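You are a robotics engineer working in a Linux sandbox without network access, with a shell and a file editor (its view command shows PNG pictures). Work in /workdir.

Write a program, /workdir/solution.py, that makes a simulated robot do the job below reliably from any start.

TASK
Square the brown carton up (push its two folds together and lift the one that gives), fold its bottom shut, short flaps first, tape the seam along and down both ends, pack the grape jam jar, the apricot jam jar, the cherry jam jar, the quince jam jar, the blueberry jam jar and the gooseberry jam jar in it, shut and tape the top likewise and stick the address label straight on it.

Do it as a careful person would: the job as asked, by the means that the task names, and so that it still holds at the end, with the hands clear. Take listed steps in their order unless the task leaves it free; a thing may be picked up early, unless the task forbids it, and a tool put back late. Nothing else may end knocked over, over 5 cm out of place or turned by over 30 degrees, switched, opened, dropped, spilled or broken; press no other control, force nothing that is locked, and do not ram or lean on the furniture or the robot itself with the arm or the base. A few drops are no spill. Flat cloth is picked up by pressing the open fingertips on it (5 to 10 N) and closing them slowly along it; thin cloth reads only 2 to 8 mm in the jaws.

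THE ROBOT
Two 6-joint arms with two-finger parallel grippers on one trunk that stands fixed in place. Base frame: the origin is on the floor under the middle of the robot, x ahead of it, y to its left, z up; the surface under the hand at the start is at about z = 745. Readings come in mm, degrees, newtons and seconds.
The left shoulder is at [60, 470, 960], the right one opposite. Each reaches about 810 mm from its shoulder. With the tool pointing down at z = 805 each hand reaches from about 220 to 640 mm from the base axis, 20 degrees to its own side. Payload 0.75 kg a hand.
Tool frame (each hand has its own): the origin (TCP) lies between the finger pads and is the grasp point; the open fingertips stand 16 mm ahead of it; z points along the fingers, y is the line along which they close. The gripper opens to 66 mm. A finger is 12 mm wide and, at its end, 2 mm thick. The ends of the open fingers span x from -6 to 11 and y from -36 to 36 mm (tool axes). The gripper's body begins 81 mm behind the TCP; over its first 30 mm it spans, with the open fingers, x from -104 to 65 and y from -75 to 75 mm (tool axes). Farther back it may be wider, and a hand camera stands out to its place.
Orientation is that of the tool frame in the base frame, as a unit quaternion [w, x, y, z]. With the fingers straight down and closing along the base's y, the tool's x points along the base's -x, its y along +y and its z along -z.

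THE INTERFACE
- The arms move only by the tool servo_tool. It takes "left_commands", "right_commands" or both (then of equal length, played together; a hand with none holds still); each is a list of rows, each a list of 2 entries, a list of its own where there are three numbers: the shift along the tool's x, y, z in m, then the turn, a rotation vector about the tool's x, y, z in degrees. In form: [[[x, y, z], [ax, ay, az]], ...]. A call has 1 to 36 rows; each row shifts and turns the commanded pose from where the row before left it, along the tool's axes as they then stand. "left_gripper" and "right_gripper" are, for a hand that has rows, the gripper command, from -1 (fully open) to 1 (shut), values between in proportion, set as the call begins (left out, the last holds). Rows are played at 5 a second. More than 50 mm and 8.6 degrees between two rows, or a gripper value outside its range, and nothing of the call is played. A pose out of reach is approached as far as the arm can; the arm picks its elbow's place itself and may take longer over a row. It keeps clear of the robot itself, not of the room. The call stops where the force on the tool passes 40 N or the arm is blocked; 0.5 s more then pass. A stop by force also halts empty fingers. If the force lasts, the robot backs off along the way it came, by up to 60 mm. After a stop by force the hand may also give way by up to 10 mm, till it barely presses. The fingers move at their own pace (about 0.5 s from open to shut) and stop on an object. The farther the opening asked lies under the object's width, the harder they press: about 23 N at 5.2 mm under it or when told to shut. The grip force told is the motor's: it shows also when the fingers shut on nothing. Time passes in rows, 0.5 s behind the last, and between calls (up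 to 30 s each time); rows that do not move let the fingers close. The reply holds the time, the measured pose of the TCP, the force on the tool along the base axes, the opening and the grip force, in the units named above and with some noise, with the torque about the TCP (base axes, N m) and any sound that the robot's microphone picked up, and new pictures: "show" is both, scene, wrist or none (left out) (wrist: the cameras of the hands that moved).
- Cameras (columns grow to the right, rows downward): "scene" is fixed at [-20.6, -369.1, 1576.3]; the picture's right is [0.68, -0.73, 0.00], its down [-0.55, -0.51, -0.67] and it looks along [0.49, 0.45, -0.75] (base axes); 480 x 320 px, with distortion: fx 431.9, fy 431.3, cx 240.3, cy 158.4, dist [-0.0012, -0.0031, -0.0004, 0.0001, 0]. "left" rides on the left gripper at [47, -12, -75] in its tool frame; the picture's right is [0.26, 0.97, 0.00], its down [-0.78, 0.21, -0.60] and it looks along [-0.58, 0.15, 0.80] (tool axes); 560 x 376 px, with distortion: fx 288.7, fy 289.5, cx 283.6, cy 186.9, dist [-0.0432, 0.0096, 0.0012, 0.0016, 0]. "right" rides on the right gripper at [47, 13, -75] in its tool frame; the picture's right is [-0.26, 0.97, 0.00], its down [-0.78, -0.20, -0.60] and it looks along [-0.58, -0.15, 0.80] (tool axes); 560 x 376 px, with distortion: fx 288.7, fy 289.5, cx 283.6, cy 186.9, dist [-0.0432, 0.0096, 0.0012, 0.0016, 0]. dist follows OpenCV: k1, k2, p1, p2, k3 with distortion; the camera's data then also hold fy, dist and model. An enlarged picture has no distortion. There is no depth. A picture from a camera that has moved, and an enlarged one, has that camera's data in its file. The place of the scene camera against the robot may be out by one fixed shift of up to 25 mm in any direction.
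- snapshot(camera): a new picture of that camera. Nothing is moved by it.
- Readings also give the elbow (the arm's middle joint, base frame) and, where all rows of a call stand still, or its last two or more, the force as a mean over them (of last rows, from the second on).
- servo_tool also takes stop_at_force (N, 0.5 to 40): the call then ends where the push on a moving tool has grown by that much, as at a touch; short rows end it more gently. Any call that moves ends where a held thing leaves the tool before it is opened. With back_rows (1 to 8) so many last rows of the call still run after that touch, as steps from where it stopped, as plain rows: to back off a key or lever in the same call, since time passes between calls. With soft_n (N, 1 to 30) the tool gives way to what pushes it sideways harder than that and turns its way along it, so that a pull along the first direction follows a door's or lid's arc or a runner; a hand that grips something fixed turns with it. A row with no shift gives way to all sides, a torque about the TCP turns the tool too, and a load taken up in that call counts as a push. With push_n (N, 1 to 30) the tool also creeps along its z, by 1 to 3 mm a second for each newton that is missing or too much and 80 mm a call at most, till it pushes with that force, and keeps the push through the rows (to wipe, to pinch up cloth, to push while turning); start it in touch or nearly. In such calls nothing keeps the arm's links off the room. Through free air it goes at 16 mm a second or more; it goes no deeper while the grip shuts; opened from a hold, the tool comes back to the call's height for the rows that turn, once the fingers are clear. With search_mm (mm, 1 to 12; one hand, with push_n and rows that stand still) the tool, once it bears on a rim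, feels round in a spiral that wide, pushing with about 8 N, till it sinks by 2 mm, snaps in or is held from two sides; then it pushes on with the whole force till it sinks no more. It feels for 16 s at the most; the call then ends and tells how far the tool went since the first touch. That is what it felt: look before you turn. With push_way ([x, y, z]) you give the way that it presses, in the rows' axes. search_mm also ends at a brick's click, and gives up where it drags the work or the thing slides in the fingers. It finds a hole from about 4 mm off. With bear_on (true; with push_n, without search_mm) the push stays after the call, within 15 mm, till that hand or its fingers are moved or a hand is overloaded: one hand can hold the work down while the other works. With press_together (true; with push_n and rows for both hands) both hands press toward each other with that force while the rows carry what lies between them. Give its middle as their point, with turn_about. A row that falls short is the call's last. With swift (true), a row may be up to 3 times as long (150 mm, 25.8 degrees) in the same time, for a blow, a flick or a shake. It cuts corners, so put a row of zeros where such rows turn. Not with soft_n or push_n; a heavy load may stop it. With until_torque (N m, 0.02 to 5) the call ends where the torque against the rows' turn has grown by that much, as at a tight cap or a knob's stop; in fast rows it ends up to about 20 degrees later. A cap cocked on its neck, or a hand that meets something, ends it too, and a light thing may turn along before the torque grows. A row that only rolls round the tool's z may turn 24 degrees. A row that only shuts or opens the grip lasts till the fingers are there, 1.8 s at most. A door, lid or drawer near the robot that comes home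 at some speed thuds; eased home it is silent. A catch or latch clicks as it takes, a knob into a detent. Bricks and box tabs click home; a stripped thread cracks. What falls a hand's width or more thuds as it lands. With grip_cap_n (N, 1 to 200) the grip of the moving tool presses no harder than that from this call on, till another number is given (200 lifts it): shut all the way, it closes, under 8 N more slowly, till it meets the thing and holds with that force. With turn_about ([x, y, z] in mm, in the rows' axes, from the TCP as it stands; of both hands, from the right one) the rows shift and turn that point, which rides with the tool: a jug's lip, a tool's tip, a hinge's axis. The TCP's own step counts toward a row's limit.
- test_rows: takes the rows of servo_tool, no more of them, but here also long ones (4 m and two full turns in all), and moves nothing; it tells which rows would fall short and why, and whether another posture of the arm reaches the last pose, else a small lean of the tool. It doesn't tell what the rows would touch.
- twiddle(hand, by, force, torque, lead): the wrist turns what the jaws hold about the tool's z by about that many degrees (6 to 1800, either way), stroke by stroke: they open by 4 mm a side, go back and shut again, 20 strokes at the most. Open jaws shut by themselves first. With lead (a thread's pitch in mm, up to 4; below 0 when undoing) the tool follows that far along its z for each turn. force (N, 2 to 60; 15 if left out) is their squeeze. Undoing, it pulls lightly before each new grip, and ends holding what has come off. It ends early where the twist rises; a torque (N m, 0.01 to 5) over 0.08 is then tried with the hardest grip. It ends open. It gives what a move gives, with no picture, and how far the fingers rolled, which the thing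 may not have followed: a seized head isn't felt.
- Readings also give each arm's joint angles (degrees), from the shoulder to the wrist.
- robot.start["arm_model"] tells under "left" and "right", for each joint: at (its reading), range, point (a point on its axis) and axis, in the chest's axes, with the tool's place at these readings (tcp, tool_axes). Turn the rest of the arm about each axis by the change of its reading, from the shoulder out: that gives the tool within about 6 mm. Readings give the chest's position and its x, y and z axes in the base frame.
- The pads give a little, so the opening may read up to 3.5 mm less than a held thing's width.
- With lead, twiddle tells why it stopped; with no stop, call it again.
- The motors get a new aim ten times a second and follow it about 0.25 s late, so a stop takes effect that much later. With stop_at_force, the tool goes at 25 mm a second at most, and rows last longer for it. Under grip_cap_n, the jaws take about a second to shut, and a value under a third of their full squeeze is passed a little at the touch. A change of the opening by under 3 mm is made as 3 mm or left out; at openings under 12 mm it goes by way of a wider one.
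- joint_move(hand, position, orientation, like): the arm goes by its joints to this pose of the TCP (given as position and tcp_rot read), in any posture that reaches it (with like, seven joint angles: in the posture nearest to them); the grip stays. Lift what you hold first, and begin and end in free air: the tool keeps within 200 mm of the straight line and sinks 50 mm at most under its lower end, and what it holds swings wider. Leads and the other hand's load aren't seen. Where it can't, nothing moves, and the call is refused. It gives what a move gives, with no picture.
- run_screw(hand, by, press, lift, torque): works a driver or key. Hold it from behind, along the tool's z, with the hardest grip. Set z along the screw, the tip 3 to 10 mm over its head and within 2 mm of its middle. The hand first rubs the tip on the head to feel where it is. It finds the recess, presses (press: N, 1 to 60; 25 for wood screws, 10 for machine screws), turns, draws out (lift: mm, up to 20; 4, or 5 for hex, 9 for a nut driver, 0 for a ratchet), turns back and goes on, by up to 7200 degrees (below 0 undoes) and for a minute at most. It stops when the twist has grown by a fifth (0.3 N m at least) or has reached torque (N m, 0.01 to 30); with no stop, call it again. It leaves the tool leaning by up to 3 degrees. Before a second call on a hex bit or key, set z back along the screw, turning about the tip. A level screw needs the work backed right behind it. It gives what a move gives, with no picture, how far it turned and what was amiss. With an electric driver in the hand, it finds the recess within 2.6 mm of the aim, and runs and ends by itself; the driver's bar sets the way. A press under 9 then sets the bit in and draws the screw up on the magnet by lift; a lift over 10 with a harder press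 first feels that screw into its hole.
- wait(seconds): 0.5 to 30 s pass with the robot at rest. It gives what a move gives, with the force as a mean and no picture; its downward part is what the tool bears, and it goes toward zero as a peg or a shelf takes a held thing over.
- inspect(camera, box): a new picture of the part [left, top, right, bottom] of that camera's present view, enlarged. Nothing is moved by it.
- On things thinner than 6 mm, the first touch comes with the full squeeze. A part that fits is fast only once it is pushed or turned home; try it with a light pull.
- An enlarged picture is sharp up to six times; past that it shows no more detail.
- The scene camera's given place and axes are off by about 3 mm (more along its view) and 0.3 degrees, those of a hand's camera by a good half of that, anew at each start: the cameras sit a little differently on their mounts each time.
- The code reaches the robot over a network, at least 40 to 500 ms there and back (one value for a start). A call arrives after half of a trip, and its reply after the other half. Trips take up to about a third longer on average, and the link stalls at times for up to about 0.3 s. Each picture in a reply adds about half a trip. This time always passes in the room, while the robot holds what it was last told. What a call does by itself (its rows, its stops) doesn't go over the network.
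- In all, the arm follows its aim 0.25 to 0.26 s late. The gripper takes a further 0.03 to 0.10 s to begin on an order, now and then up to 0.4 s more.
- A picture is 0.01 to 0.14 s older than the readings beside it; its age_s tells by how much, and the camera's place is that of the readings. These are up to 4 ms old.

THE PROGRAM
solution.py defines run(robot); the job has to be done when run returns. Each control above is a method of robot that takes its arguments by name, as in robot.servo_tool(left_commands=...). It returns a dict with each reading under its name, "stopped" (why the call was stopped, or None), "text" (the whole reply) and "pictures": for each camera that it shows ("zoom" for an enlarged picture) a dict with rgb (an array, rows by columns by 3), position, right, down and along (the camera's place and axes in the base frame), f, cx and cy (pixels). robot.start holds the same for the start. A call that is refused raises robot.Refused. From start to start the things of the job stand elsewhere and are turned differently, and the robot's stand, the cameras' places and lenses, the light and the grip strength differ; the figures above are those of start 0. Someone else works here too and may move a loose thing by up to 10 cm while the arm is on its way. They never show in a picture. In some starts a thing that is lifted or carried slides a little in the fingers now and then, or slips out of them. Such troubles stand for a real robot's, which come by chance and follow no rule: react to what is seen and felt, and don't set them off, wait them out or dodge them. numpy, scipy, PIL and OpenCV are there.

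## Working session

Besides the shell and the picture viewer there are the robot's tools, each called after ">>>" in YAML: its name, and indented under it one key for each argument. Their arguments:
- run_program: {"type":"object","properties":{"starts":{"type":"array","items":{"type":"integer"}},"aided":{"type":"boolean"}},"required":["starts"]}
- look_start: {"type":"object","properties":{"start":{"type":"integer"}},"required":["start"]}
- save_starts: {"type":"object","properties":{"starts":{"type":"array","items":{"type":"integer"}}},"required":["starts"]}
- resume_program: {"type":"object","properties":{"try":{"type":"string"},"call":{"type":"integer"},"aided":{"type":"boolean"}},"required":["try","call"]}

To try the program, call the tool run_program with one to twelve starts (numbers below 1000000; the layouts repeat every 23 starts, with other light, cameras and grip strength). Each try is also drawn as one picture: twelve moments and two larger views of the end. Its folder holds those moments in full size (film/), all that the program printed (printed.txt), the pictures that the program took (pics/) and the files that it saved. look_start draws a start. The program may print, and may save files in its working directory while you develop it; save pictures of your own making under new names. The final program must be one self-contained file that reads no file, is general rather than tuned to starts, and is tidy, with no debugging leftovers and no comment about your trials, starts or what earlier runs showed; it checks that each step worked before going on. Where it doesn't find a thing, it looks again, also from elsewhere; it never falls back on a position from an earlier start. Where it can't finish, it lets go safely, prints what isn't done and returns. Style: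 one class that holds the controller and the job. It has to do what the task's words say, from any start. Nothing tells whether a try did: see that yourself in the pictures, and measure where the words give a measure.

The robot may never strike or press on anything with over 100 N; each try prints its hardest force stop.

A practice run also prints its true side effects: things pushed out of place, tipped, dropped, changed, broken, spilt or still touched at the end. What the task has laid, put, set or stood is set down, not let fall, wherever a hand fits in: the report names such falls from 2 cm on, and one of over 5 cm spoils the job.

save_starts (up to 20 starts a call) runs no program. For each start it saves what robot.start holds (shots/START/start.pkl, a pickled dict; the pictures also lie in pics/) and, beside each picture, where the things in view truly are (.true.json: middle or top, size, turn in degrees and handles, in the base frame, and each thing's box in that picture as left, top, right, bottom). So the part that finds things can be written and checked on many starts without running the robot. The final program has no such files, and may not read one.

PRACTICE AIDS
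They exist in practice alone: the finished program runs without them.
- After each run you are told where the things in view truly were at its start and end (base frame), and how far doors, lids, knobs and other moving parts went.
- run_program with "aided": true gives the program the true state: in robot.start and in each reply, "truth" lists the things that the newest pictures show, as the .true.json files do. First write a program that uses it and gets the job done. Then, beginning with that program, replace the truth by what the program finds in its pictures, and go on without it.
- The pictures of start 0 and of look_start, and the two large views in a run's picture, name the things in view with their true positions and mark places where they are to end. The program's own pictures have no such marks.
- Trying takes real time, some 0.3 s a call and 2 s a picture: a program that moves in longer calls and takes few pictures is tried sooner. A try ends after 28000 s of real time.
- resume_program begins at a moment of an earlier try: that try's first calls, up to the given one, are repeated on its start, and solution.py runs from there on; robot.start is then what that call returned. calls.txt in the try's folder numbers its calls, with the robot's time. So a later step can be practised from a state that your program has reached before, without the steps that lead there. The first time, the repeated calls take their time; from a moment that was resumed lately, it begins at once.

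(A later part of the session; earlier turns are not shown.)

>>> run_program:
  starts: [21,28,29,1,2,4,7,8,10,13,14,19]
  aided: true

```text
start 21: the program did not end by itself; ended at 60 s after 42 calls; force stops 0; side effects: none; picture: runs/119_start21/film.png
truly, at the start (base frame, mm): brown carton middle [394.0, -53.0, 747.0], turned 3.0 degrees; grape jam jar middle [380.0, 233.0, 783.0], turned -81.0 degrees; brown carton inside top [397.0, -95.0, 818.0], turned 3.0 degrees; apricot jam jar middle [381.0, 143.0, 783.0], turned -103.0 degrees; cherry jam jar middle [468.0, 234.0, 783.0], turned -69.0 degrees; quince jam jar middle [469.0, 145.0, 783.0], turned -94.0 degrees; blueberry jam jar middle [556.0, 236.0, 783.0], turned -89.0 degrees; gooseberry jam jar middle [557.0, 146.0, 783.0], turned -77.0 degrees; address label middle [468.0, -266.0, 820.0], turned -96.0 degrees; brown carton left wall middle [364.0, -54.0, 753.0], turned to 2.0 degrees (shut 90.0, open 0.0); brown carton left top flap middle [360.0, 25.0, 753.0], turned to 0.0 degrees (shut 90.0, open 0.0); brown carton left bottom flap middle [369.0, -134.0, 753.0], turned to 0.0 degrees (shut 90.0, open 0.0); brown carton front top flap middle [390.0, 31.0, 747.0], turned to 0.0 degrees (shut 90.0, open 0.0); brown carton front bottom flap middle [399.0, -137.0, 747.0], turned to 0.0 degrees (shut 90.0, open 0.0); brown carton back wall middle [534.0, -45.0, 756.0], turned to 178.0 degrees (shut 90.0, open 0.0); brown carton back top flap middle [530.0, 39.0, 756.0], turned to 0.0 degrees (shut 90.0, open 0.0)
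truly, at the end (base frame, mm): brown carton middle [394.0, -53.0, 747.0], turned 3.0 degrees; grape jam jar middle [380.0, 233.0, 783.0], turned -81.0 degrees; brown carton inside top [397.0, -95.0, 818.0], turned 3.0 degrees; apricot jam jar middle [381.0, 143.0, 783.0], turned -103.0 degrees; cherry jam jar middle [468.0, 234.0, 783.0], turned -69.0 degrees; quince jam jar middle [469.0, 145.0, 783.0], turned -94.0 degrees; blueberry jam jar middle [556.0, 236.0, 783.0], turned -89.0 degrees; gooseberry jam jar middle [557.0, 146.0, 783.0], turned -77.0 degrees; address label middle [468.0, -266.0, 820.0], turned -96.0 degrees; label feeder middle [494.0, -269.0, 782.0], turned -96.0 degrees; brown carton left bottom flap middle [369.0, -134.0, 753.0], turned to 0.0 degrees (shut 90.0, open 0.0); red tape gun middle [408.0, -480.0, 774.0], turned -10.0 degrees; brown carton front bottom flap middle [399.0, -137.0, 747.0], turned to 0.0 degrees (shut 90.0, open 0.0); jam jar board middle [468.0, 189.0, 750.0], turned -89.0 degrees
truly, parts that move: brown carton left wall turns from 90 (shut) to 0 (open) degrees: 2 at the start, 2 to 2 on the way, 2 at the end; brown carton left top flap turns from 90 (shut) to 0 (open) degrees: 0 at the start, 0 to 0 on the way, 0 at the end; brown carton left bottom flap turns from 90 (shut) to 0 (open) degrees: 0 at the start, 0 to 0 on the way, 0 at the end; brown carton front top flap turns from 90 (shut) to 0 (open) degrees: 0 at the start, 0 to 0 on the way, 0 at the end; brown carton front bottom flap turns from 90 (shut) to 0 (open) degrees: 0 at the start, 0 to 0 on the way, 0 at the end; brown carton back wall turns from 90 (shut) to 0 (open) degrees: 178 at the start, 178 to 178 on the way, 178 at the end; brown carton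 back top flap turns from 90 (shut) to 0 (open) degrees: 0 at the start, 0 to 0 on the way, 0 at the end; brown carton right top flap turns from 90 (shut) to 0 (open) degrees: -0 at the start, -0 to -0 on the way, -0 at the end

start 28: the program did not end by itself; ended at 58 s after 42 calls; force stops 0; side effects: none; picture: runs/119_start28/film.png
truly, at the start (base frame, mm): grape jam jar middle [245.0, 241.0, 783.0], turned -63.0 degrees; brown carton inside top [295.0, -125.0, 818.0], turned -3.0 degrees; apricot jam jar middle [274.0, 156.0, 783.0], turned -85.0 degrees; cherry jam jar middle [329.0, 269.0, 783.0], turned -51.0 degrees; quince jam jar middle [358.0, 184.0, 783.0], turned -76.0 degrees; blueberry jam jar middle [412.0, 298.0, 783.0], turned -71.0 degrees; gooseberry jam jar middle [441.0, 212.0, 783.0], turned -59.0 degrees; address label middle [411.0, -287.0, 820.0], turned -122.0 degrees; brown carton left wall middle [268.0, -82.0, 753.0], turned to 2.0 degrees (shut 90.0, open 0.0); brown carton left top flap middle [272.0, -2.0, 753.0], turned to 0.0 degrees (shut 90.0, open 0.0); brown carton front top flap middle [303.0, 0.0, 747.0], turned to 0.0 degrees (shut 90.0, open 0.0); brown carton left bottom flap middle [263.0, -161.0, 753.0], turned to 0.0 degrees (shut 90.0, open 0.0); brown carton front bottom flap middle [293.0, -167.0, 747.0], turned to 0.0 degrees (shut 90.0, open 0.0); brown carton back wall middle [437.0, -92.0, 756.0], turned to 178.0 degrees (shut 90.0, open 0.0); brown carton back top flap middle [442.0, -8.0, 756.0], turned to 0.0 degrees (shut 90.0, open 0.0); brown carton back bottom flap middle [432.0, -175.0, 756.0], turned to 0.0 degrees (shut 90.0, open 0.0)
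truly, at the end (base frame, mm): grape jam jar middle [245.0, 241.0, 783.0], turned -63.0 degrees; brown carton inside top [295.0, -125.0, 818.0], turned -3.0 degrees; apricot jam jar middle [274.0, 156.0, 783.0], turned -85.0 degrees; cherry jam jar middle [329.0, 269.0, 783.0], turned -51.0 degrees; quince jam jar middle [358.0, 184.0, 783.0], turned -76.0 degrees; blueberry jam jar middle [412.0, 298.0, 783.0], turned -71.0 degrees; gooseberry jam jar middle [441.0, 212.0, 783.0], turned -59.0 degrees; address label middle [411.0, -287.0, 820.0], turned -122.0 degrees; label feeder middle [433.0, -301.0, 782.0], turned -122.0 degrees; jam jar board middle [343.0, 227.0, 750.0], turned -71.0 degrees; brown carton left bottom flap middle [263.0, -161.0, 753.0], turned to 0.0 degrees (shut 90.0, open 0.0); brown carton front bottom flap middle [293.0, -167.0, 747.0], turned to 0.0 degrees (shut 90.0, open 0.0); red tape gun middle [347.0, -492.0, 774.0], turned -1.0 degrees; brown carton back bottom flap middle [432.0, -175.0, 756.0], turned to 0.0 degrees (shut 90.0, open 0.0); brown carton left wall middle [268.0, -82.0, 753.0], turned to 2.0 degrees (shut 90.0, open 0.0); brown carton back wall middle [437.0, -92.0, 756.0], turned to 178.0 degrees (shut 90.0, open 0.0)
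truly, parts that move: brown carton left wall turns from 90 (shut) to 0 (open) degrees: 2 at the start, 2 to 2 on the way, 2 at the end; brown carton left top flap turns from 90 (shut) to 0 (open) degrees: 0 at the start, 0 to 0 on the way, 0 at the end; brown carton front top flap turns from 90 (shut) to 0 (open) degrees: 0 at the start, 0 to 0 on the way, 0 at the end; brown carton left bottom flap turns from 90 (shut) to 0 (open) degrees: 0 at the start, 0 to 0 on the way, 0 at the end; brown carton front bottom flap turns from 90 (shut) to 0 (open) degrees: 0 at the start, 0 to 0 on the way, 0 at the end; brown carton back wall turns from 90 (shut) to 0 (open) degrees: 178 at the start, 178 to 178 on the way, 178 at the end; brown carton back top flap turns from 90 (shut) to 0 (open) degrees: 0 at the start, 0 to 0 on the way, 0 at the end; brown carton back bottom flap turns from 90 (shut) to 0 (open) degrees: 0 at the start, 0 to 0 on the way, 0 at the end

start 29: the program ran to its end; ended at 1098 s after 503 calls; force stops 0; side effects: jam carton back bottom is still touched; jam carton front bottom is still touched; picture: runs/119_start29/film.png
truly, at the start (base frame, mm): brown carton middle [362.0, 123.0, 747.0], turned -70.0 degrees; grape jam jar middle [487.0, 352.0, 783.0], turned 67.0 degrees; brown carton inside top [323.0, 109.0, 818.0], turned -70.0 degrees; apricot jam jar middle [533.0, 429.0, 783.0], turned 45.0 degrees; cherry jam jar middle [411.0, 397.0, 783.0], turned 79.0 degrees; quince jam jar middle [457.0, 474.0, 783.0], turned 54.0 degrees; blueberry jam jar middle [336.0, 442.0, 783.0], turned 59.0 degrees; gooseberry jam jar middle [382.0, 519.0, 783.0], turned 71.0 degrees; address label middle [466.0,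 -175.0, 820.0], turned -91.0 degrees; brown carton front bottom flap middle [283.0, 95.0, 747.0], turned to 0.0 degrees (shut 90.0, open 0.0); brown carton back bottom flap middle [330.0, -37.0, 756.0], turned to 0.0 degrees (shut 90.0, open 0.0); brown carton left bottom flap middle [277.0, 125.0, 753.0], turned to 0.0 degrees (shut 90.0, open 0.0); brown carton back wall middle [409.0, -9.0, 756.0], turned to 178.0 degrees (shut 90.0, open 0.0); brown carton left wall middle [352.0, 152.0, 753.0], turned to 2.0 degrees (shut 90.0, open 0.0); jam jar board middle [434.0, 435.0, 750.0], turned 59.0 degrees; brown carton front top flap middle [441.0, 151.0, 747.0], turned to 0.0 degrees (shut 90.0, open 0.0)
truly, at the end (base frame, mm): brown carton middle [311.0, -84.0, 864.0], turned -35.0 degrees; grape jam jar middle [487.0, 352.0, 783.0], turned 67.0 degrees; brown carton inside top [352.0, -25.0, 906.0], turned -35.0 degrees; apricot jam jar middle [533.0, 429.0, 783.0], turned 45.0 degrees; cherry jam jar middle [411.0, 397.0, 783.0], turned 79.0 degrees; quince jam jar middle [457.0, 474.0, 783.0], turned 54.0 degrees; blueberry jam jar middle [336.0, 442.0, 783.0], turned 59.0 degrees; gooseberry jam jar middle [382.0, 519.0, 783.0], turned 71.0 degrees; address label middle [466.0, -175.0, 820.0], turned -91.0 degrees; brown carton left bottom flap middle [297.0, 14.0, 908.0], turned to 90.0 degrees (shut 90.0, open 0.0); brown carton back bottom flap middle [371.0, 6.0, 912.0], turned to 90.3 degrees (shut 90.0, open 0.0); brown carton left wall middle [267.0, 34.0, 864.0], turned to 90.7 degrees (shut 90.0, open 0.0); brown carton front bottom flap middle [331.0, -54.0, 912.0], turned to 90.3 degrees (shut 90.0, open 0.0); brown carton back wall middle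 [391.0, 35.0, 864.0], turned to 89.3 degrees (shut 90.0, open 0.0); brown carton right bottom flap middle [405.0, -62.0, 908.0], turned to 90.0 degrees (shut 90.0, open 0.0); brown carton left top flap middle [268.0, 34.0, 784.0], turned to 0.7 degrees (shut 90.0, open 0.0)
truly, parts that move: brown carton front bottom flap turns from 90 (shut) to 0 (open) degrees: 0 at the start, -1.5 to 90.3 on the way, 90.3 at the end; brown carton back bottom flap turns from 90 (shut) to 0 (open) degrees: 0 at the start, -11.2 to 90.3 on the way, 90.3 at the end; brown carton left bottom flap turns from 90 (shut) to 0 (open) degrees: 0 at the start, -1.5 to 90 on the way, 90 at the end; brown carton back wall turns from 90 (shut) to 0 (open) degrees: 178 at the start, 45 to 178 on the way, 89.3 at the end; brown carton left wall turns from 90 (shut) to 0 (open) degrees: 2 at the start, 2 to 135 on the way, 90.7 at the end; brown carton front top flap turns from 90 (shut) to 0 (open) degrees: 0 at the start, -0.5 to 0.9 on the way, -0.1 at the end; brown carton left top flap turns from 90 (shut) to 0 (open) degrees: 0 at the start, -0.6 to 1.4 on the way, 0.7 at the end; brown carton back top flap turns from 90 (shut) to 0 (open) degrees: 0 at the start, -0.9 to 2.1 on the way, 1.2 at the end
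Trouble: not to be seen: apricot
Trouble: the right hand can't reach its place
Trouble: stopped (right hand): the arm was blocked; the commanded pose is now the measured one
Trouble: stopped (right hand): the held thing left the tool; the commanded pose is now the measured one
Trouble: the tape gun isn't to be seen
Trouble: the tape gun isn't to be seen
Trouble: the tape gun isn't to be seen
EXC shutting and taping its bottom KeyError('enough')

start 1: the program did not end by itself; ended at 64 s after 42 calls; force stops 0; side effects: none; picture: runs/119_start1/film.png
truly, at the start (base frame, mm): grape jam jar middle [573.0, 439.0, 783.0], turned 136.0 degrees; brown carton inside top [314.0, -72.0, 818.0], turned 11.0 degrees; apricot jam jar middle [517.0, 510.0, 783.0], turned 114.0 degrees; cherry jam jar middle [504.0, 385.0, 783.0], turned 148.0 degrees; quince jam jar middle [448.0, 455.0, 783.0], turned 123.0 degrees; blueberry jam jar middle [435.0, 330.0, 783.0], turned 128.0 degrees; gooseberry jam jar middle [379.0, 400.0, 783.0], turned 140.0 degrees; address label middle [441.0, -212.0, 820.0], turned -96.0 degrees; brown carton front top flap middle [290.0, 52.0, 747.0], turned to 0.0 degrees (shut 90.0, open 0.0); brown carton left wall middle [276.0, -36.0, 753.0], turned to 2.0 degrees (shut 90.0, open 0.0); brown carton left top flap middle [262.0, 43.0, 753.0], turned to 0.0 degrees (shut 90.0, open 0.0); brown carton back wall middle [443.0, -5.0, 756.0], turned to 178.0 degrees (shut 90.0, open 0.0); brown carton back top flap middle [428.0, 78.0, 756.0], turned to 0.0 degrees (shut 90.0, open 0.0); brown carton front bottom flap middle [321.0, -113.0, 747.0], turned to 0.0 degrees (shut 90.0, open 0.0); brown carton left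 bottom flap middle [291.0, -115.0, 753.0], turned to 0.0 degrees (shut 90.0, open 0.0); brown carton back bottom flap middle [459.0, -87.0, 756.0], turned to 0.0 degrees (shut 90.0, open 0.0)
truly, at the end (base frame, mm): grape jam jar middle [573.0, 439.0, 783.0], turned 136.0 degrees; brown carton inside top [314.0, -72.0, 818.0], turned 11.0 degrees; apricot jam jar middle [517.0, 510.0, 783.0], turned 114.0 degrees; cherry jam jar middle [504.0, 385.0, 783.0], turned 148.0 degrees; quince jam jar middle [448.0, 455.0, 783.0], turned 123.0 degrees; blueberry jam jar middle [435.0, 330.0, 783.0], turned 128.0 degrees; gooseberry jam jar middle [379.0, 400.0, 783.0], turned 140.0 degrees; address label middle [441.0, -212.0, 820.0], turned -96.0 degrees; label feeder middle [467.0, -215.0, 782.0], turned -96.0 degrees; red tape gun middle [407.0, -427.0, 774.0], turned 6.0 degrees; brown carton left bottom flap middle [291.0, -115.0, 753.0], turned to 0.0 degrees (shut 90.0, open 0.0); brown carton front bottom flap middle [321.0, -113.0, 747.0], turned to 0.0 degrees (shut 90.0, open 0.0); jam jar board middle [476.0, 420.0, 750.0], turned 128.0 degrees
truly, parts that move: brown carton front top flap turns from 90 (shut) to 0 (open) degrees: 0 at the start, 0 to 0 on the way, 0 at the end; brown carton left wall turns from 90 (shut) to 0 (open) degrees: 2 at the start, 2 to 2 on the way, 2 at the end; brown carton left top flap turns from 90 (shut) to 0 (open) degrees: 0 at the start, 0 to 0 on the way, 0 at the end; brown carton back wall turns from 90 (shut) to 0 (open) degrees: 178 at the start, 178 to 178 on the way, 178 at the end; brown carton back top flap turns from 90 (shut) to 0 (open) degrees: 0 at the start, 0 to 0 on the way, 0 at the end; brown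 carton front bottom flap turns from 90 (shut) to 0 (open) degrees: 0 at the start, 0 to 0 on the way, 0 at the end; brown carton left bottom flap turns from 90 (shut) to 0 (open) degrees: 0 at the start, 0 to 0 on the way, 0 at the end; brown carton back bottom flap turns from 90 (shut) to 0 (open) degrees: 0 at the start, 0 to 0 on the way, 0 at the end

start 2: the program did not end by itself; ended at 59 s after 42 calls; force stops 0; side effects: none; picture: runs/119_start2/film.png
truly, at the start (base frame, mm): grape jam jar middle [389.0, 363.0, 783.0], turned -61.0 degrees; brown carton inside top [304.0, -100.0, 818.0], turned 1.0 degrees; apricot jam jar middle [422.0, 279.0, 783.0], turned -83.0 degrees; cherry jam jar middle [471.0, 395.0, 783.0], turned -49.0 degrees; quince jam jar middle [504.0, 311.0, 783.0], turned -74.0 degrees; blueberry jam jar middle [553.0, 427.0, 783.0], turned -69.0 degrees; gooseberry jam jar middle [586.0, 343.0, 783.0], turned -57.0 degrees; address label middle [406.0, -248.0, 820.0], turned -79.0 degrees; brown carton left wall middle [273.0, -58.0, 753.0], turned to 2.0 degrees (shut 90.0, open 0.0); brown carton left top flap middle [271.0, 22.0, 753.0], turned to 0.0 degrees (shut 90.0, open 0.0); brown carton front top flap middle [301.0, 26.0, 747.0], turned to 0.0 degrees (shut 90.0, open 0.0); brown carton left bottom flap middle [275.0, -138.0, 753.0], turned to 0.0 degrees (shut 90.0, open 0.0); brown carton front bottom flap middle [305.0, -141.0, 747.0], turned to 0.0 degrees (shut 90.0, open 0.0); brown carton back wall middle [443.0, -55.0, 756.0], turned to 178.0 degrees (shut 90.0, open 0.0); brown carton back top flap middle [441.0, 29.0, 756.0], turned to 0.0 degrees (shut 90.0, open 0.0); jam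 jar board middle [488.0, 353.0, 750.0], turned -69.0 degrees
truly, at the end (base frame, mm): grape jam jar middle [389.0, 363.0, 783.0], turned -61.0 degrees; brown carton inside top [304.0, -100.0, 818.0], turned 1.0 degrees; apricot jam jar middle [422.0, 279.0, 783.0], turned -83.0 degrees; cherry jam jar middle [471.0, 395.0, 783.0], turned -49.0 degrees; quince jam jar middle [504.0, 311.0, 783.0], turned -74.0 degrees; blueberry jam jar middle [553.0, 427.0, 783.0], turned -69.0 degrees; gooseberry jam jar middle [586.0, 343.0, 783.0], turned -57.0 degrees; address label middle [406.0, -248.0, 820.0], turned -79.0 degrees; label feeder middle [431.0, -243.0, 782.0], turned -79.0 degrees; brown carton left bottom flap middle [275.0, -138.0, 753.0], turned to 0.0 degrees (shut 90.0, open 0.0); brown carton front bottom flap middle [305.0, -141.0, 747.0], turned to 0.0 degrees (shut 90.0, open 0.0); red tape gun middle [401.0, -478.0, 774.0], turned -8.0 degrees; brown carton back bottom flap middle [445.0, -138.0, 756.0], turned to 0.0 degrees (shut 90.0, open 0.0); jam jar board middle [488.0, 353.0, 750.0], turned -69.0 degrees; brown carton left wall middle [273.0, -58.0, 753.0], turned to 2.0 degrees (shut 90.0, open 0.0)
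truly, parts that move: brown carton left wall turns from 90 (shut) to 0 (open) degrees: 2 at the start, 2 to 2 on the way, 2 at the end; brown carton left top flap turns from 90 (shut) to 0 (open) degrees: 0 at the start, 0 to 0 on the way, 0 at the end; brown carton front top flap turns from 90 (shut) to 0 (open) degrees: 0 at the start, 0 to 0 on the way, 0 at the end; brown carton left bottom flap turns from 90 (shut) to 0 (open) degrees: 0 at the start, 0 to 0 on the way, 0 at the end; brown carton front bottom flap turns from 90 (shut) to 0 (open) degrees: 0 at the start, 0 to 0 on the way, 0 at the end; brown carton back wall turns from 90 (shut) to 0 (open) degrees: 178 at the start, 178 to 178 on the way, 178 at the end; brown carton back top flap turns from 90 (shut) to 0 (open) degrees: 0 at the start, 0 to 0 on the way, 0 at the end; brown carton back bottom flap turns from 90 (shut) to 0 (open) degrees: 0 at the start, 0 to 0 on the way, 0 at the end

start 4: the program ran to its end; ended at 1694 s after 745 calls; force stops 0; side effects: none; picture: runs/119_start4/film.png
truly, at the start (base frame, mm): grape jam jar middle [544.0, 383.0, 783.0], turned 126.0 degrees; brown carton inside top [317.0, -5.0, 818.0], turned 0.0 degrees; apricot jam jar middle [503.0, 463.0, 783.0], turned 104.0 degrees; cherry jam jar middle [467.0, 342.0, 783.0], turned 138.0 degrees; quince jam jar middle [425.0, 422.0, 783.0], turned 113.0 degrees; blueberry jam jar middle [389.0, 301.0, 783.0], turned 118.0 degrees; gooseberry jam jar middle [347.0, 381.0, 783.0], turned 130.0 degrees; address label middle [443.0, -176.0, 820.0], turned -87.0 degrees; brown carton left wall middle [286.0, 37.0, 753.0], turned to 2.0 degrees (shut 90.0, open 0.0); brown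 carton left bottom flap middle [287.0, -43.0, 753.0], turned to 0.0 degrees (shut 90.0, open 0.0); brown carton left top flap middle [286.0, 116.0, 753.0], turned to 0.0 degrees (shut 90.0, open 0.0); brown carton front bottom flap middle [317.0, -47.0, 747.0], turned to 0.0 degrees (shut 90.0, open 0.0); brown carton front top flap middle [316.0, 121.0, 747.0], turned to 0.0 degrees (shut 90.0, open 0.0); brown carton back wall middle [456.0, 38.0, 756.0], turned to 178.0 degrees (shut 90.0, open 0.0); brown carton back bottom flap middle [457.0, -46.0, 756.0], turned to 0.0 degrees (shut 90.0, open 0.0); brown carton back top flap middle [456.0, 121.0, 756.0], turned to 0.0 degrees (shut 90.0, open 0.0)
truly, at the end (base frame, mm): brown carton middle [287.0, -35.0, 795.0], turned 144.0 degrees; address label middle [304.0, 5.0, 845.0], turned -127.0 degrees; brown carton right top flap middle [277.0, 60.0, 839.0], turned to 89.9 degrees (shut 90.0, open 0.0); brown carton back top flap middle [353.0, 50.0, 843.0], turned to 90.2 degrees (shut 90.0, open 0.0); red tape gun middle [366.0, -417.0, 774.0], turned -8.0 degrees; brown carton right wall middle [248.0, 82.0, 795.0], turned to 91.2 degrees (shut 90.0, open 0.0); brown carton front top flap middle [308.0, -6.0, 843.0], turned to 90.2 degrees (shut 90.0, open 0.0); label feeder middle [469.0, -175.0, 782.0], turned -87.0 degrees; brown carton back wall middle [374.0, 79.0, 795.0], turned to 88.8 degrees (shut 90.0, open 0.0); brown carton left top flap middle [384.0, -16.0, 839.0], turned to 89.9 degrees (shut 90.0, open 0.0); jam jar board middle [446.0, 382.0, 750.0], turned 118.0 degrees; brown carton left wall middle [413.0, -38.0, 795.0], turned to 91.2 degrees (shut 90.0, open 0.0)
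truly, parts that move: brown carton left wall turns from 90 (shut) to 0 (open) degrees: 2 at the start, 2 to 135 on the way, 91.2 at the end; brown carton left bottom flap turns from 90 (shut) to 0 (open) degrees: 0 at the start, -1.5 to 93.1 on the way, 89.7 at the end; brown carton left top flap turns from 90 (shut) to 0 (open) degrees: 0 at the start, -52.6 to 91.8 on the way, 89.9 at the end; brown carton front bottom flap turns from 90 (shut) to 0 (open) degrees: 0 at the start, -0.7 to 90.3 on the way, 90 at the end; brown carton front top flap turns from 90 (shut) to 0 (open) degrees: 0 at the start, 0 to 90.3 on the way, 90.2 at the end; brown carton back wall turns from 90 (shut) to 0 (open) degrees: 178 at the start, 45 to 178 on the way, 88.8 at the end; brown carton back bottom flap turns from 90 (shut) to 0 (open) degrees: 0 at the start, -14.9 to 90.3 on the way, 90 at the end; brown carton back top flap turns from 90 (shut) to 0 (open) degrees: 0 at the start, -23.4 to 90.3 on the way, 90.2 at the end
Trouble: the apricot isn't where it was
The parcel is done.

start 7: the program ran to its end; ended at 1698 s after 824 calls; force stops 0; side effects: none; picture: runs/119_start7/film.png
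truly, at the start (base frame, mm): brown carton middle [395.0, 70.0, 747.0], turned -23.0 degrees; grape jam jar middle [443.0, 450.0, 783.0], turned -92.0 degrees; brown carton inside top [378.0, 31.0, 818.0], turned -23.0 degrees; apricot jam jar middle [427.0, 362.0, 783.0], turned -114.0 degrees; cherry jam jar middle [530.0, 434.0, 783.0], turned -80.0 degrees; quince jam jar middle [514.0, 346.0, 783.0], turned -105.0 degrees; blueberry jam jar middle [616.0, 419.0, 783.0], turned -100.0 degrees; gooseberry jam jar middle [600.0, 330.0, 783.0], turned -88.0 degrees; address label middle [519.0, -188.0, 820.0], turned -123.0 degrees; brown carton left bottom flap middle [336.0, 8.0, 753.0], turned to 0.0 degrees (shut 90.0, open 0.0); brown carton front bottom flap middle [362.0, -7.0, 747.0], turned to 0.0 degrees (shut 90.0, open 0.0); brown carton left wall middle [367.0, 82.0, 753.0], turned to 2.0 degrees (shut 90.0, open 0.0); brown carton back bottom flap middle [490.0, -63.0, 756.0], turned to 0.0 degrees (shut 90.0, open 0.0); brown carton left top flap middle [399.0, 155.0, 753.0], turned to 0.0 degrees (shut 90.0, open 0.0); brown carton back wall middle [524.0, 14.0, 756.0], turned to 178.0 degrees (shut 90.0, open 0.0); brown carton front top flap middle [428.0, 147.0, 747.0], turned to 0.0 degrees (shut 90.0, open 0.0)
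truly, at the end (base frame, mm): brown carton middle [383.0, 75.0, 795.0], turned -36.0 degrees; address label middle [316.0, 2.0, 845.0], turned -129.0 degrees; brown carton left top flap middle [285.0, 56.0, 839.0], turned to 89.8 degrees (shut 90.0, open 0.0); brown carton front top flap middle [362.0, 46.0, 843.0], turned to 90.2 degrees (shut 90.0, open 0.0); red tape gun middle [422.0, -402.0, 774.0], turned 6.0 degrees; brown carton left wall middle [257.0, 77.0, 795.0], turned to 91.4 degrees (shut 90.0, open 0.0); brown carton back top flap middle [317.0, -11.0, 843.0], turned to 90.2 degrees (shut 90.0, open 0.0); brown carton right top flap middle [394.0, -20.0, 839.0], turned to 89.9 degrees (shut 90.0, open 0.0); brown carton back wall middle [296.0, -40.0, 795.0], turned to 88.5 degrees (shut 90.0, open 0.0); label feeder middle [541.0, -202.0, 782.0], turned -123.0 degrees; brown carton right wall middle [422.0, -42.0, 795.0], turned to 91.4 degrees (shut 90.0, open 0.0)
truly, parts that move: brown carton left bottom flap turns from 90 (shut) to 0 (open) degrees: 0 at the start, -1.6 to 92.9 on the way, 89.7 at the end; brown carton front bottom flap turns from 90 (shut) to 0 (open) degrees: 0 at the start, -4.1 to 90.3 on the way, 90 at the end; brown carton left wall turns from 90 (shut) to 0 (open) degrees: 2 at the start, 2 to 135 on the way, 91.4 at the end; brown carton back bottom flap turns from 90 (shut) to 0 (open) degrees: 0 at the start, -12.6 to 90.3 on the way, 90 at the end; brown carton left top flap turns from 90 (shut) to 0 (open) degrees: 0 at the start, -44 to 90 on the way, 89.8 at the end; brown carton back wall turns from 90 (shut) to 0 (open) degrees: 178 at the start, 45 to 178 on the way, 88.5 at the end; brown carton front top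 flap turns from 90 (shut) to 0 (open) degrees: 0 at the start, -23.4 to 90.3 on the way, 90.2 at the end; brown carton back top flap turns from 90 (shut) to 0 (open) degrees: 0 at the start, 0 to 90.3 on the way, 90.2 at the end
Trouble: the quince isn't where it was
Trouble: stopped in row 5 (left hand): the held thing left the tool; the commanded pose is now the measured one
The parcel is done.

start 8: the program did not end by itself; ended at 55 s after 42 calls; force stops 0; side effects: none; picture: runs/119_start8/film.png
truly, at the start (base frame, mm): grape jam jar middle [435.0, 336.0, 783.0], turned 14.0 degrees; brown carton inside top [320.0, 14.0, 818.0], turned -2.0 degrees; apricot jam jar middle [524.0, 345.0, 783.0], turned -8.0 degrees; cherry jam jar middle [425.0, 423.0, 783.0], turned 26.0 degrees; quince jam jar middle [515.0, 433.0, 783.0], turned 1.0 degrees; blueberry jam jar middle [416.0, 511.0, 783.0], turned 6.0 degrees; gooseberry jam jar middle [505.0, 520.0, 783.0], turned 18.0 degrees; address label middle [421.0, -208.0, 820.0], turned -81.0 degrees; brown carton left wall middle [291.0, 57.0, 753.0], turned to 2.0 degrees (shut 90.0, open 0.0); brown carton left bottom flap middle [289.0, -23.0, 753.0], turned to 0.0 degrees (shut 90.0, open 0.0); brown carton left top flap middle [294.0, 137.0, 753.0], turned to 0.0 degrees (shut 90.0, open 0.0); brown carton front bottom flap middle [319.0, -28.0, 747.0], turned to 0.0 degrees (shut 90.0, open 0.0); brown carton front top flap middle [324.0, 140.0, 747.0], turned to 0.0 degrees (shut 90.0, open 0.0); brown carton back wall middle [461.0, 52.0, 756.0], turned to 178.0 degrees (shut 90.0, open 0.0); jam jar board middle [470.0, 428.0, 750.0], turned 6.0 degrees; brown carton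 back bottom flap middle [459.0, -32.0, 756.0], turned to 0.0 degrees (shut 90.0, open 0.0)
truly, at the end (base frame, mm): grape jam jar middle [435.0, 336.0, 783.0], turned 14.0 degrees; brown carton inside top [320.0, 14.0, 818.0], turned -2.0 degrees; apricot jam jar middle [524.0, 345.0, 783.0], turned -8.0 degrees; cherry jam jar middle [425.0, 423.0, 783.0], turned 26.0 degrees; quince jam jar middle [515.0, 433.0, 783.0], turned 1.0 degrees; blueberry jam jar middle [416.0, 511.0, 783.0], turned 6.0 degrees; gooseberry jam jar middle [505.0, 520.0, 783.0], turned 18.0 degrees; address label middle [421.0, -208.0, 820.0], turned -81.0 degrees; label feeder middle [447.0, -204.0, 782.0], turned -81.0 degrees; brown carton left top flap middle [294.0, 137.0, 753.0], turned to 0.0 degrees (shut 90.0, open 0.0); brown carton front top flap middle [324.0, 140.0, 747.0], turned to 0.0 degrees (shut 90.0, open 0.0); jam jar board middle [470.0, 428.0, 750.0], turned 6.0 degrees; brown carton back top flap middle [464.0, 136.0, 756.0], turned to 0.0 degrees (shut 90.0, open 0.0); brown carton left wall middle [291.0, 57.0, 753.0], turned to 2.0 degrees (shut 90.0, open 0.0)
truly, parts that move: brown carton left wall turns from 90 (shut) to 0 (open) degrees: 2 at the start, 2 to 2 on the way, 2 at the end; brown carton left bottom flap turns from 90 (shut) to 0 (open) degrees: 0 at the start, 0 to 0 on the way, 0 at the end; brown carton left top flap turns from 90 (shut) to 0 (open) degrees: 0 at the start, 0 to 0 on the way, 0 at the end; brown carton front bottom flap turns from 90 (shut) to 0 (open) degrees: 0 at the start, 0 to 0 on the way, 0 at the end; brown carton front top flap turns from 90 (shut) to 0 (open) degrees: 0 at the start, 0 to 0 on the way, 0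 at the end; brown carton back wall turns from 90 (shut) to 0 (open) degrees: 178 at the start, 178 to 178 on the way, 178 at the end; brown carton back bottom flap turns from 90 (shut) to 0 (open) degrees: 0 at the start, 0 to 0 on the way, 0 at the end; brown carton back top flap turns from 90 (shut) to 0 (open) degrees: 0 at the start, 0 to 0 on the way, 0 at the end

start 10: the program ran to its end; ended at 564 s after 253 calls; force stops 1, the hardest at 40 N; side effects: jam carton front bottom is still touched; picture: runs/119_start10/film.png
truly, at the start (base frame, mm): brown carton middle [381.0, 30.0, 747.0], turned -6.0 degrees; grape jam jar middle [361.0, 350.0, 783.0], turned -87.0 degrees; brown carton inside top [377.0, -12.0, 818.0], turned -6.0 degrees; apricot jam jar middle [352.0, 260.0, 783.0], turned -109.0 degrees; cherry jam jar middle [448.0, 342.0, 783.0], turned -75.0 degrees; quince jam jar middle [440.0, 252.0, 783.0], turned -100.0 degrees; blueberry jam jar middle [536.0, 333.0, 783.0], turned -95.0 degrees; gooseberry jam jar middle [527.0, 244.0, 783.0], turned -83.0 degrees; address label middle [454.0, -177.0, 820.0], turned -103.0 degrees; brown carton left wall middle [351.0, 33.0, 753.0], turned to 2.0 degrees (shut 90.0, open 0.0); brown carton left bottom flap middle [343.0, -47.0, 753.0], turned to 0.0 degrees (shut 90.0, open 0.0); brown carton front bottom flap middle [373.0, -54.0, 747.0], turned to 0.0 degrees (shut 90.0, open 0.0); brown carton left top flap middle [359.0, 112.0, 753.0], turned to 0.0 degrees (shut 90.0, open 0.0); brown carton front top flap middle [390.0, 113.0, 747.0], turned to 0.0 degrees (shut 90.0, open 0.0); jam jar board middle [444.0, 297.0, 750.0], turned -95.0 degrees; brown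 carton back wall middle [520.0, 16.0, 756.0], turned to 178.0 degrees (shut 90.0, open 0.0)
truly, at the end (base frame, mm): brown carton middle [378.0, -341.0, 1012.0], turned 96.0 degrees; grape jam jar middle [361.0, 350.0, 783.0], turned -87.0 degrees; brown carton inside top [295.0, -349.0, 1017.0], turned 96.0 degrees; apricot jam jar middle [352.0, 260.0, 783.0], turned -109.0 degrees; cherry jam jar middle [448.0, 342.0, 783.0], turned -75.0 degrees; quince jam jar middle [440.0, 252.0, 783.0], turned -100.0 degrees; blueberry jam jar middle [536.0, 333.0, 783.0], turned -95.0 degrees; gooseberry jam jar middle [527.0, 244.0, 783.0], turned -83.0 degrees; address label middle [454.0, -177.0, 820.0], turned -103.0 degrees; brown carton front bottom flap middle [338.0, -331.0, 1086.0], turned to -0.4 degrees (shut 90.0, open 0.0); brown carton left bottom flap middle [293.0, -402.0, 1067.0], turned to -0.4 degrees (shut 90.0, open 0.0); brown carton back bottom flap middle [227.0, -273.0, 1018.0], turned to 0.5 degrees (shut 90.0, open 0.0); brown carton right bottom flap middle [276.0, -203.0, 1029.0], turned to -1.0 degrees (shut 90.0, open 0.0); brown carton left wall middle [331.0, -412.0, 997.0], turned to 54.8 degrees (shut 90.0, open 0.0); brown carton back wall middle [266.0, -283.0, 944.0], turned to 125.2 degrees (shut 90.0, open 0.0); brown carton right wall middle [313.0, -213.0, 959.0], turned to 54.8 degrees (shut 90.0, open 0.0)
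truly, parts that move: brown carton left wall turns from 90 (shut) to 0 (open) degrees: 2 at the start, 2 to 99.9 on the way, 54.8 at the end; brown carton left bottom flap turns from 90 (shut) to 0 (open) degrees: 0 at the start, -5 to 9.1 on the way, -0.4 at the end; brown carton front bottom flap turns from 90 (shut) to 0 (open) degrees: 0 at the start, -7.5 to 2.1 on the way, -0.4 at the end; brown carton left top flap turns from 90 (shut) to 0 (open) degrees: 0 at the start, -1 to 1.2 on the way, 1.2 at the end; brown carton front top flap turns from 90 (shut) to 0 (open) degrees: 0 at the start, 0 to 1 on the way, 0.5 at the end; brown carton back wall turns from 90 (shut) to 0 (open) degrees: 178 at the start, 80.1 to 178 on the way, 125.2 at the end; brown carton back bottom flap turns from 90 (shut) to 0 (open) degrees: 0 at the start, -11.6 to 19.7 on the way, 0.5 at the end; brown carton back top flap turns from 90 (shut) to 0 (open) degrees: 0 at the start, 0 to 1.7 on the way, 1.6 at the end
Trouble: the carton stays flat
Trouble: stopped in row 9 (left hand): the force on the tool passed its limit at 40 N (the readings are from after the stop); the commanded pose is now the measured one
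Trouble: the carton isn't to be seen
Trouble: the carton isn't to be seen
Trouble: the carton isn't to be seen
Not done: squaring the carton up; shutting and taping its bottom; turning it over; packing the grape jam jar; packing the apricot jam jar; packing the cherry jam jar; packing the quince jam jar; packing the blueberry jam jar; packing the gooseberry jam jar; shutting and taping its top; sticking the label on

start 13: the program ran to its end; ended at 449 s after 236 calls; force stops 3, the hardest at 41 N; side effects: none; picture: runs/119_start13/film.png
truly, at the start (base frame, mm): brown carton middle [383.0, -93.0, 747.0], turned -7.0 degrees; grape jam jar middle [432.0, 310.0, 783.0], turned -115.0 degrees; brown carton inside top [378.0, -135.0, 818.0], turned -7.0 degrees; apricot jam jar middle [383.0, 234.0, 783.0], turned -137.0 degrees; cherry jam jar middle [506.0, 262.0, 783.0], turned -103.0 degrees; quince jam jar middle [457.0, 186.0, 783.0], turned -128.0 degrees; blueberry jam jar middle [580.0, 214.0, 783.0], turned -123.0 degrees; gooseberry jam jar middle [531.0, 139.0, 783.0], turned -111.0 degrees; address label middle [535.0, -354.0, 820.0], turned -97.0 degrees; brown carton left wall middle [353.0, -90.0, 753.0], turned to 2.0 degrees (shut 90.0, open 0.0); brown carton left bottom flap middle [344.0, -169.0, 753.0], turned to 0.0 degrees (shut 90.0, open 0.0); brown carton left top flap middle [362.0, -10.0, 753.0], turned to 0.0 degrees (shut 90.0, open 0.0); brown carton front bottom flap middle [373.0, -176.0, 747.0], turned to 0.0 degrees (shut 90.0, open 0.0); jam jar board middle [482.0, 224.0, 750.0], turned -123.0 degrees; brown carton front top flap middle [392.0, -10.0, 747.0], turned to 0.0 degrees (shut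 90.0, open 0.0); brown carton back wall middle [522.0, -109.0, 756.0], turned to 178.0 degrees (shut 90.0, open 0.0)
truly, at the end (base frame, mm): brown carton middle [412.0, -64.0, 777.0], turned 162.0 degrees; grape jam jar middle [432.0, 310.0, 783.0], turned -115.0 degrees; apricot jam jar middle [383.0, 234.0, 783.0], turned -137.0 degrees; cherry jam jar middle [506.0, 262.0, 783.0], turned -103.0 degrees; quince jam jar middle [457.0, 186.0, 783.0], turned -128.0 degrees; blueberry jam jar middle [580.0, 214.0, 783.0], turned -123.0 degrees; gooseberry jam jar middle [531.0, 139.0, 783.0], turned -111.0 degrees; address label middle [535.0, -354.0, 820.0], turned -97.0 degrees; brown carton front bottom flap middle [386.0, -144.0, 777.0], turned to 0.0 degrees (shut 90.0, open 0.0); brown carton left bottom flap middle [418.0, -150.0, 760.0], turned to -0.2 degrees (shut 90.0, open 0.0); brown carton right bottom flap middle [226.0, -89.0, 765.0], turned to -1.1 degrees (shut 90.0, open 0.0); brown carton back bottom flap middle [255.0, -102.0, 747.0], turned to -0.2 degrees (shut 90.0, open 0.0); brown carton right top flap middle [274.0, 63.0, 766.0], turned to -4.2 degrees (shut 90.0, open 0.0); jam jar board middle [482.0, 224.0, 750.0], turned -123.0 degrees
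truly, parts that move: brown carton left wall turns from 90 (shut) to 0 (open) degrees: 2 at the start, 2 to 80.9 on the way, 9 at the end; brown carton left bottom flap turns from 90 (shut) to 0 (open) degrees: 0 at the start, -0.5 to 2.3 on the way, -0.2 at the end; brown carton left top flap turns from 90 (shut) to 0 (open) degrees: 0 at the start, -1.9 to 1.4 on the way, -0.2 at the end; brown carton front bottom flap turns from 90 (shut) to 0 (open) degrees: 0 at the start, -0.6 to 0.9 on the way, 0 at the end; brown carton front top flap turns from 90 (shut) to 0 (open) degrees: 0 at the start, -1.1 to 3.9 on the way, 1.1 at the end; brown carton back wall turns from 90 (shut) to 0 (open) degrees: 178 at the start, 99.1 to 178 on the way, 171.8 at the end; brown carton back bottom flap turns from 90 (shut) to 0 (open) degrees: 0 at the start, -14.6 to 3.1 on the way, -0.2 at the end; brown carton back top flap turns from 90 (shut) to 0 (open) degrees: 0 at the start, 0 to 26.5 on the way, 5.4 at the end
Trouble: stopped in row 12 (left hand): the force on the tool passed its limit at 41 N (the readings are from after the stop); the commanded pose is now the measured one
Trouble: stopped in row 5 (left hand): the held thing left the tool; the commanded pose is now the measured one
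Trouble: stopped in row 12 (right hand): the force on the tool passed its limit at 41 N (the readings are from after the stop); the commanded pose is now the measured one
Trouble: the carton isn't where it was
Trouble: stopped in row 5 (right hand): the force on the tool passed its limit at 40 N (the readings are from after the stop); the commanded pose is now the measured one
Not done: squaring the carton up; shutting and taping its bottom; turning it over; packing the grape jam jar; packing the apricot jam jar; packing the cherry jam jar; packing the quince jam jar; packing the blueberry jam jar; packing the gooseberry jam jar; shutting and taping its top; sticking the label on

start 14: the program did not end by itself; ended at 59 s after 42 calls; force stops 0; side effects: none; picture: runs/119_start14/film.png
truly, at the start (base frame, mm): brown carton middle [378.0, -155.0, 747.0], turned 8.0 degrees; grape jam jar middle [565.0, 267.0, 783.0], turned 143.0 degrees; brown carton inside top [384.0, -197.0, 818.0], turned 8.0 degrees; apricot jam jar middle [502.0, 331.0, 783.0], turned 121.0 degrees; cherry jam jar middle [502.0, 205.0, 783.0], turned 155.0 degrees; quince jam jar middle [439.0, 269.0, 783.0], turned 130.0 degrees; blueberry jam jar middle [440.0, 143.0, 783.0], turned 135.0 degrees; gooseberry jam jar middle [376.0, 208.0, 783.0], turned 147.0 degrees; address label middle [452.0, -357.0, 820.0], turned -95.0 degrees; brown carton left wall middle [348.0, -159.0, 753.0], turned to 2.0 degrees (shut 90.0, open 0.0); brown carton left top flap middle [338.0, -80.0, 753.0], turned to 0.0 degrees (shut 90.0, open 0.0); brown carton front top flap middle [367.0, -72.0, 747.0], turned to 0.0 degrees (shut 90.0, open 0.0); brown carton left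 bottom flap middle [359.0, -239.0, 753.0], turned to 0.0 degrees (shut 90.0, open 0.0); brown carton front bottom flap middle [389.0, -238.0, 747.0], turned to 0.0 degrees (shut 90.0, open 0.0); jam jar board middle [471.0, 237.0, 750.0], turned 135.0 degrees; brown carton back wall middle [517.0, -137.0, 756.0], turned to 178.0 degrees (shut 90.0, open 0.0)
truly, at the end (base frame, mm): brown carton middle [378.0, -155.0, 747.0], turned 8.0 degrees; grape jam jar middle [565.0, 267.0, 783.0], turned 143.0 degrees; brown carton inside top [384.0, -197.0, 818.0], turned 8.0 degrees; apricot jam jar middle [502.0, 331.0, 783.0], turned 121.0 degrees; cherry jam jar middle [502.0, 205.0, 783.0], turned 155.0 degrees; quince jam jar middle [439.0, 269.0, 783.0], turned 130.0 degrees; blueberry jam jar middle [440.0, 143.0, 783.0], turned 135.0 degrees; gooseberry jam jar middle [376.0, 208.0, 783.0], turned 147.0 degrees; address label middle [452.0, -357.0, 820.0], turned -95.0 degrees; brown carton left bottom flap middle [359.0, -239.0, 753.0], turned to 0.0 degrees (shut 90.0, open 0.0); brown carton front bottom flap middle [389.0, -238.0, 747.0], turned to 0.0 degrees (shut 90.0, open 0.0); label feeder middle [478.0, -360.0, 782.0], turned -95.0 degrees; brown carton left wall middle [348.0, -159.0, 753.0], turned to 2.0 degrees (shut 90.0, open 0.0); jam jar board middle [471.0, 237.0, 750.0], turned 135.0 degrees; brown carton left top flap middle [338.0, -80.0, 753.0], turned to 0.0 degrees (shut 90.0, open 0.0); brown carton back bottom flap middle [528.0, -220.0, 756.0], turned to 0.0 degrees (shut 90.0, open 0.0)
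truly, parts that move: brown carton left wall turns from 90 (shut) to 0 (open) degrees: 2 at the start, 2 to 2 on the way, 2 at the end; brown carton left top flap turns from 90 (shut) to 0 (open) degrees: 0 at the start, 0 to 0 on the way, 0 at the end; brown carton front top flap turns from 90 (shut) to 0 (open) degrees: 0 at the start, 0 to 0 on the way, 0 at the end; brown carton left bottom flap turns from 90 (shut) to 0 (open) degrees: 0 at the start, 0 to 0 on the way, 0 at the end; brown carton front bottom flap turns from 90 (shut) to 0 (open) degrees: 0 at the start, 0 to 0 on the way, 0 at the end; brown carton back wall turns from 90 (shut) to 0 (open) degrees: 178 at the start, 178 to 178 on the way, 178 at the end; brown carton back top flap turns from 90 (shut) to 0 (open) degrees: 0 at the start, 0 to 0 on the way, 0 at the end; brown carton right top flap turns from 90 (shut) to 0 (open) degrees: -0 at the start, -0 to -0 on the way, -0 at the end

start 19: the program ran to its end; ended at 1879 s after 835 calls; force stops 0; side effects: none; picture: runs/119_start19/film.png
truly, at the start (base frame, mm): grape jam jar middle [599.0, 369.0, 783.0], turned 124.0 degrees; brown carton inside top [440.0, -54.0, 818.0], turned 89.0 degrees; apricot jam jar middle [559.0, 449.0, 783.0], turned 102.0 degrees; cherry jam jar middle [520.0, 330.0, 783.0], turned 136.0 degrees; quince jam jar middle [480.0, 410.0, 783.0], turned 111.0 degrees; blueberry jam jar middle [441.0, 291.0, 783.0], turned 116.0 degrees; gooseberry jam jar middle [401.0, 371.0, 783.0], turned 128.0 degrees; address label middle [484.0, -235.0, 820.0], turned -90.0 degrees; brown carton back top flap middle [317.0, 88.0, 756.0], turned to 0.0 degrees (shut 90.0, open 0.0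); brown carton front top flap middle [314.0, -51.0, 747.0], turned to 0.0 degrees (shut 90.0, open 0.0); brown carton back wall middle [401.0, 87.0, 756.0], turned to 178.0 degrees (shut 90.0, open 0.0); brown carton left top flap middle [317.0, -82.0, 753.0], turned to 0.0 degrees (shut 90.0, open 0.0); brown carton left wall middle [397.0, -83.0, 753.0], turned to 2.0 degrees (shut 90.0, open 0.0); brown carton right wall middle [401.0, 117.0, 749.0], turned to 2.0 degrees (shut 90.0, open 0.0); brown carton back bottom flap middle [484.0, 85.0, 756.0], turned to 0.0 degrees (shut 90.0, open 0.0); brown carton front bottom flap middle [481.0, -55.0, 747.0], turned to 0.0 degrees (shut 90.0, open 0.0)
truly, at the end (base frame, mm): brown carton middle [383.0, 65.0, 795.0], turned -36.0 degrees; address label middle [319.0, -7.0, 845.0], turned -127.0 degrees; brown carton left top flap middle [286.0, 46.0, 839.0], turned to 89.9 degrees (shut 90.0, open 0.0); brown carton front top flap middle [362.0, 36.0, 843.0], turned to 90.2 degrees (shut 90.0, open 0.0); brown carton back top flap middle [317.0, -20.0, 843.0], turned to 90.2 degrees (shut 90.0, open 0.0); red tape gun middle [438.0, -381.0, 774.0], turned 1.0 degrees; brown carton left wall middle [257.0, 67.0, 795.0], turned to 91.5 degrees (shut 90.0, open 0.0); brown carton right top flap middle [394.0, -30.0, 839.0], turned to 89.9 degrees (shut 90.0, open 0.0); brown carton back wall middle [296.0, -49.0, 795.0], turned to 88.5 degrees (shut 90.0, open 0.0); label feeder middle [510.0, -235.0, 782.0], turned -90.0 degrees; brown carton right wall middle [422.0, -52.0, 795.0], turned to 91.5 degrees (shut 90.0, open 0.0); jam jar board middle [500.0, 370.0, 750.0], turned 116.0 degrees
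truly, parts that move: brown carton back top flap turns from 90 (shut) to 0 (open) degrees: 0 at the start, -0.1 to 90.3 on the way, 90.2 at the end; brown carton front top flap turns from 90 (shut) to 0 (open) degrees: 0 at the start, -22.9 to 90.3 on the way, 90.2 at the end; brown carton back wall turns from 90 (shut) to 0 (open) degrees: 178 at the start, 45 to 178 on the way, 88.5 at the end; brown carton left top flap turns from 90 (shut) to 0 (open) degrees: 0 at the start, -43.8 to 90 on the way, 89.9 at the end; brown carton left wall turns from 90 (shut) to 0 (open) degrees: 2 at the start, 2 to 135 on the way, 91.5 at the end; brown carton right wall turns from 90 (shut) to 0 (open) degrees: 2 at the start, 2 to 135 on the way, 91.5 at the end; brown carton back bottom flap turns from 90 (shut) to 0 (open) degrees: 0 at the start, -12.9 to 90.3 on the way, 90 at the end; brown carton front bottom flap turns from 90 (shut) to 0 (open) degrees: 0 at the start, -6 to 90.3 on the way, 90 at the end
Trouble: stopped in row 5 (left hand): the held thing left the tool; the commanded pose is now the measured one
Trouble: stopped in row 6 (left hand): the held thing left the tool; the commanded pose is now the measured one
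Trouble: the quince isn't where it was
The parcel is done.
```

```bash
cd /workdir; for s in 21 28 1 2 8 14; do echo "# $s"; ls runs/119_start$s; tail -3 runs/119_start$s/printed.txt; tail -3 runs/119_start$s/log.txt | cut -c1-200; tail -2 runs/119_start$s/calls.txt | cut -c1-150; done; grep -h -E '^END|^EXC' runs/119_start*/log.txt; grep -h 'MARK 1 ' runs/119_start*/log.txt runs/118*/log.txt
```

```text
# 21
calls.txt
film
film.png
log.txt
pics
printed.txt
solution.py
st.pkl
calibrated 1505 0.71 [[-0.53, -0.1, -0.27, 0.4, 0.04, 2.12, 0.79, 0.39, 0.69, -0.19, -0.03, -0.01, 0.01, 0.24], [1.06, 0.06, -0.46, -1.74, -1.61, -0.2, -1.16, 1.42, -0.06, 0.02, -0.12, -0.01, 0.06, 0.
.see sight_all blueberry 558 239 812 0.84/211 err 2 3 0
.see sight_all grape 383 237 812 0.91/207 err 3 4 0
41 58.1 s snapshot
42 60.3 s joint_move
# 28
calls.txt
film
film.png
log.txt
pics
printed.txt
solution.py
st.pkl
.see sight_all label 412 -291 -31 0.91/155 err 1 -4 1
.see sight_all board 346 226 19 0.32/554 
.see sight_all leaflet 590 -12 -12 0.62/307 
41 55.4 s snapshot
42 57.5 s joint_move
# 1
calls.txt
film
film.png
log.txt
pics
printed.txt
solution.py
st.pkl
.see sight_all gooseberry 375 402 812 0.92/134 err -4 2 0
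.see sight_all quince 443 457 812 0.88/136 err -5 2 0
.see sight_all apricot 512 513 812 0.76/120 err -5 3 0
41 61.7 s snapshot
42 64.0 s joint_move
# 2
calls.txt
film
film.png
log.txt
pics
printed.txt
solution.py
st.pkl
.see sight_all tape gun 310 -484 -7 0.80/160 err 4 -1 1
.see sight_all label 408 -249 10 0.90/164 err 2 -1 -1
.see sight_all board 489 353 21 0.65/541 
41 56.4 s snapshot
42 58.5 s joint_move
# 8
calls.txt
film
film.png
log.txt
pics
printed.txt
solution.py
st.pkl
.see sight_all label 422 -210 10 0.81/170 err 1 -2 1
.see sight_all board 469 431 96 0.52/455 
.see sight_all leaflet 605 4 3 0.64/276 
41 53.1 s snapshot
42 55.1 s joint_move
# 14
calls.txt
film
film.png
log.txt
pics
printed.txt
solution.py
st.pkl
.see sight_all label 453 -354 -5 0.94/142 err 1 3 0
.see sight_all board 469 240 -135 0.57/674 
.see sight_all leaflet 628 -26 3 0.47/287 
41 56.5 s snapshot
42 58.6 s joint_move
END t564 calls 253 real 1113 cpu 139
END t449 calls 236 real 875 cpu 90
END t1872 calls 830 real 3011 cpu 122
EXC persist:2211/wrapped:2395/close_end:1954/tape_end:1959/persist:2214/note_trouble:2358 KeyError('enough')
END t1688 calls 745 real 2803 cpu 111
END t1693 calls 820 real 2842 cpu 121
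MARK 1 call 45 t64 cpu47
MARK 1 call 45 t56 cpu46
MARK 1 call 45 t74 cpu46
MARK 1 call 91 t168 cpu51
MARK 1 call 45 t72 cpu47
MARK 1 call 45 t65 cpu49
MARK 1 call 51 t90 cpu40
MARK 1 call 45 t60 cpu28
MARK 1 call 45 t58 cpu28
MARK 1 call 92 t171 cpu48
```

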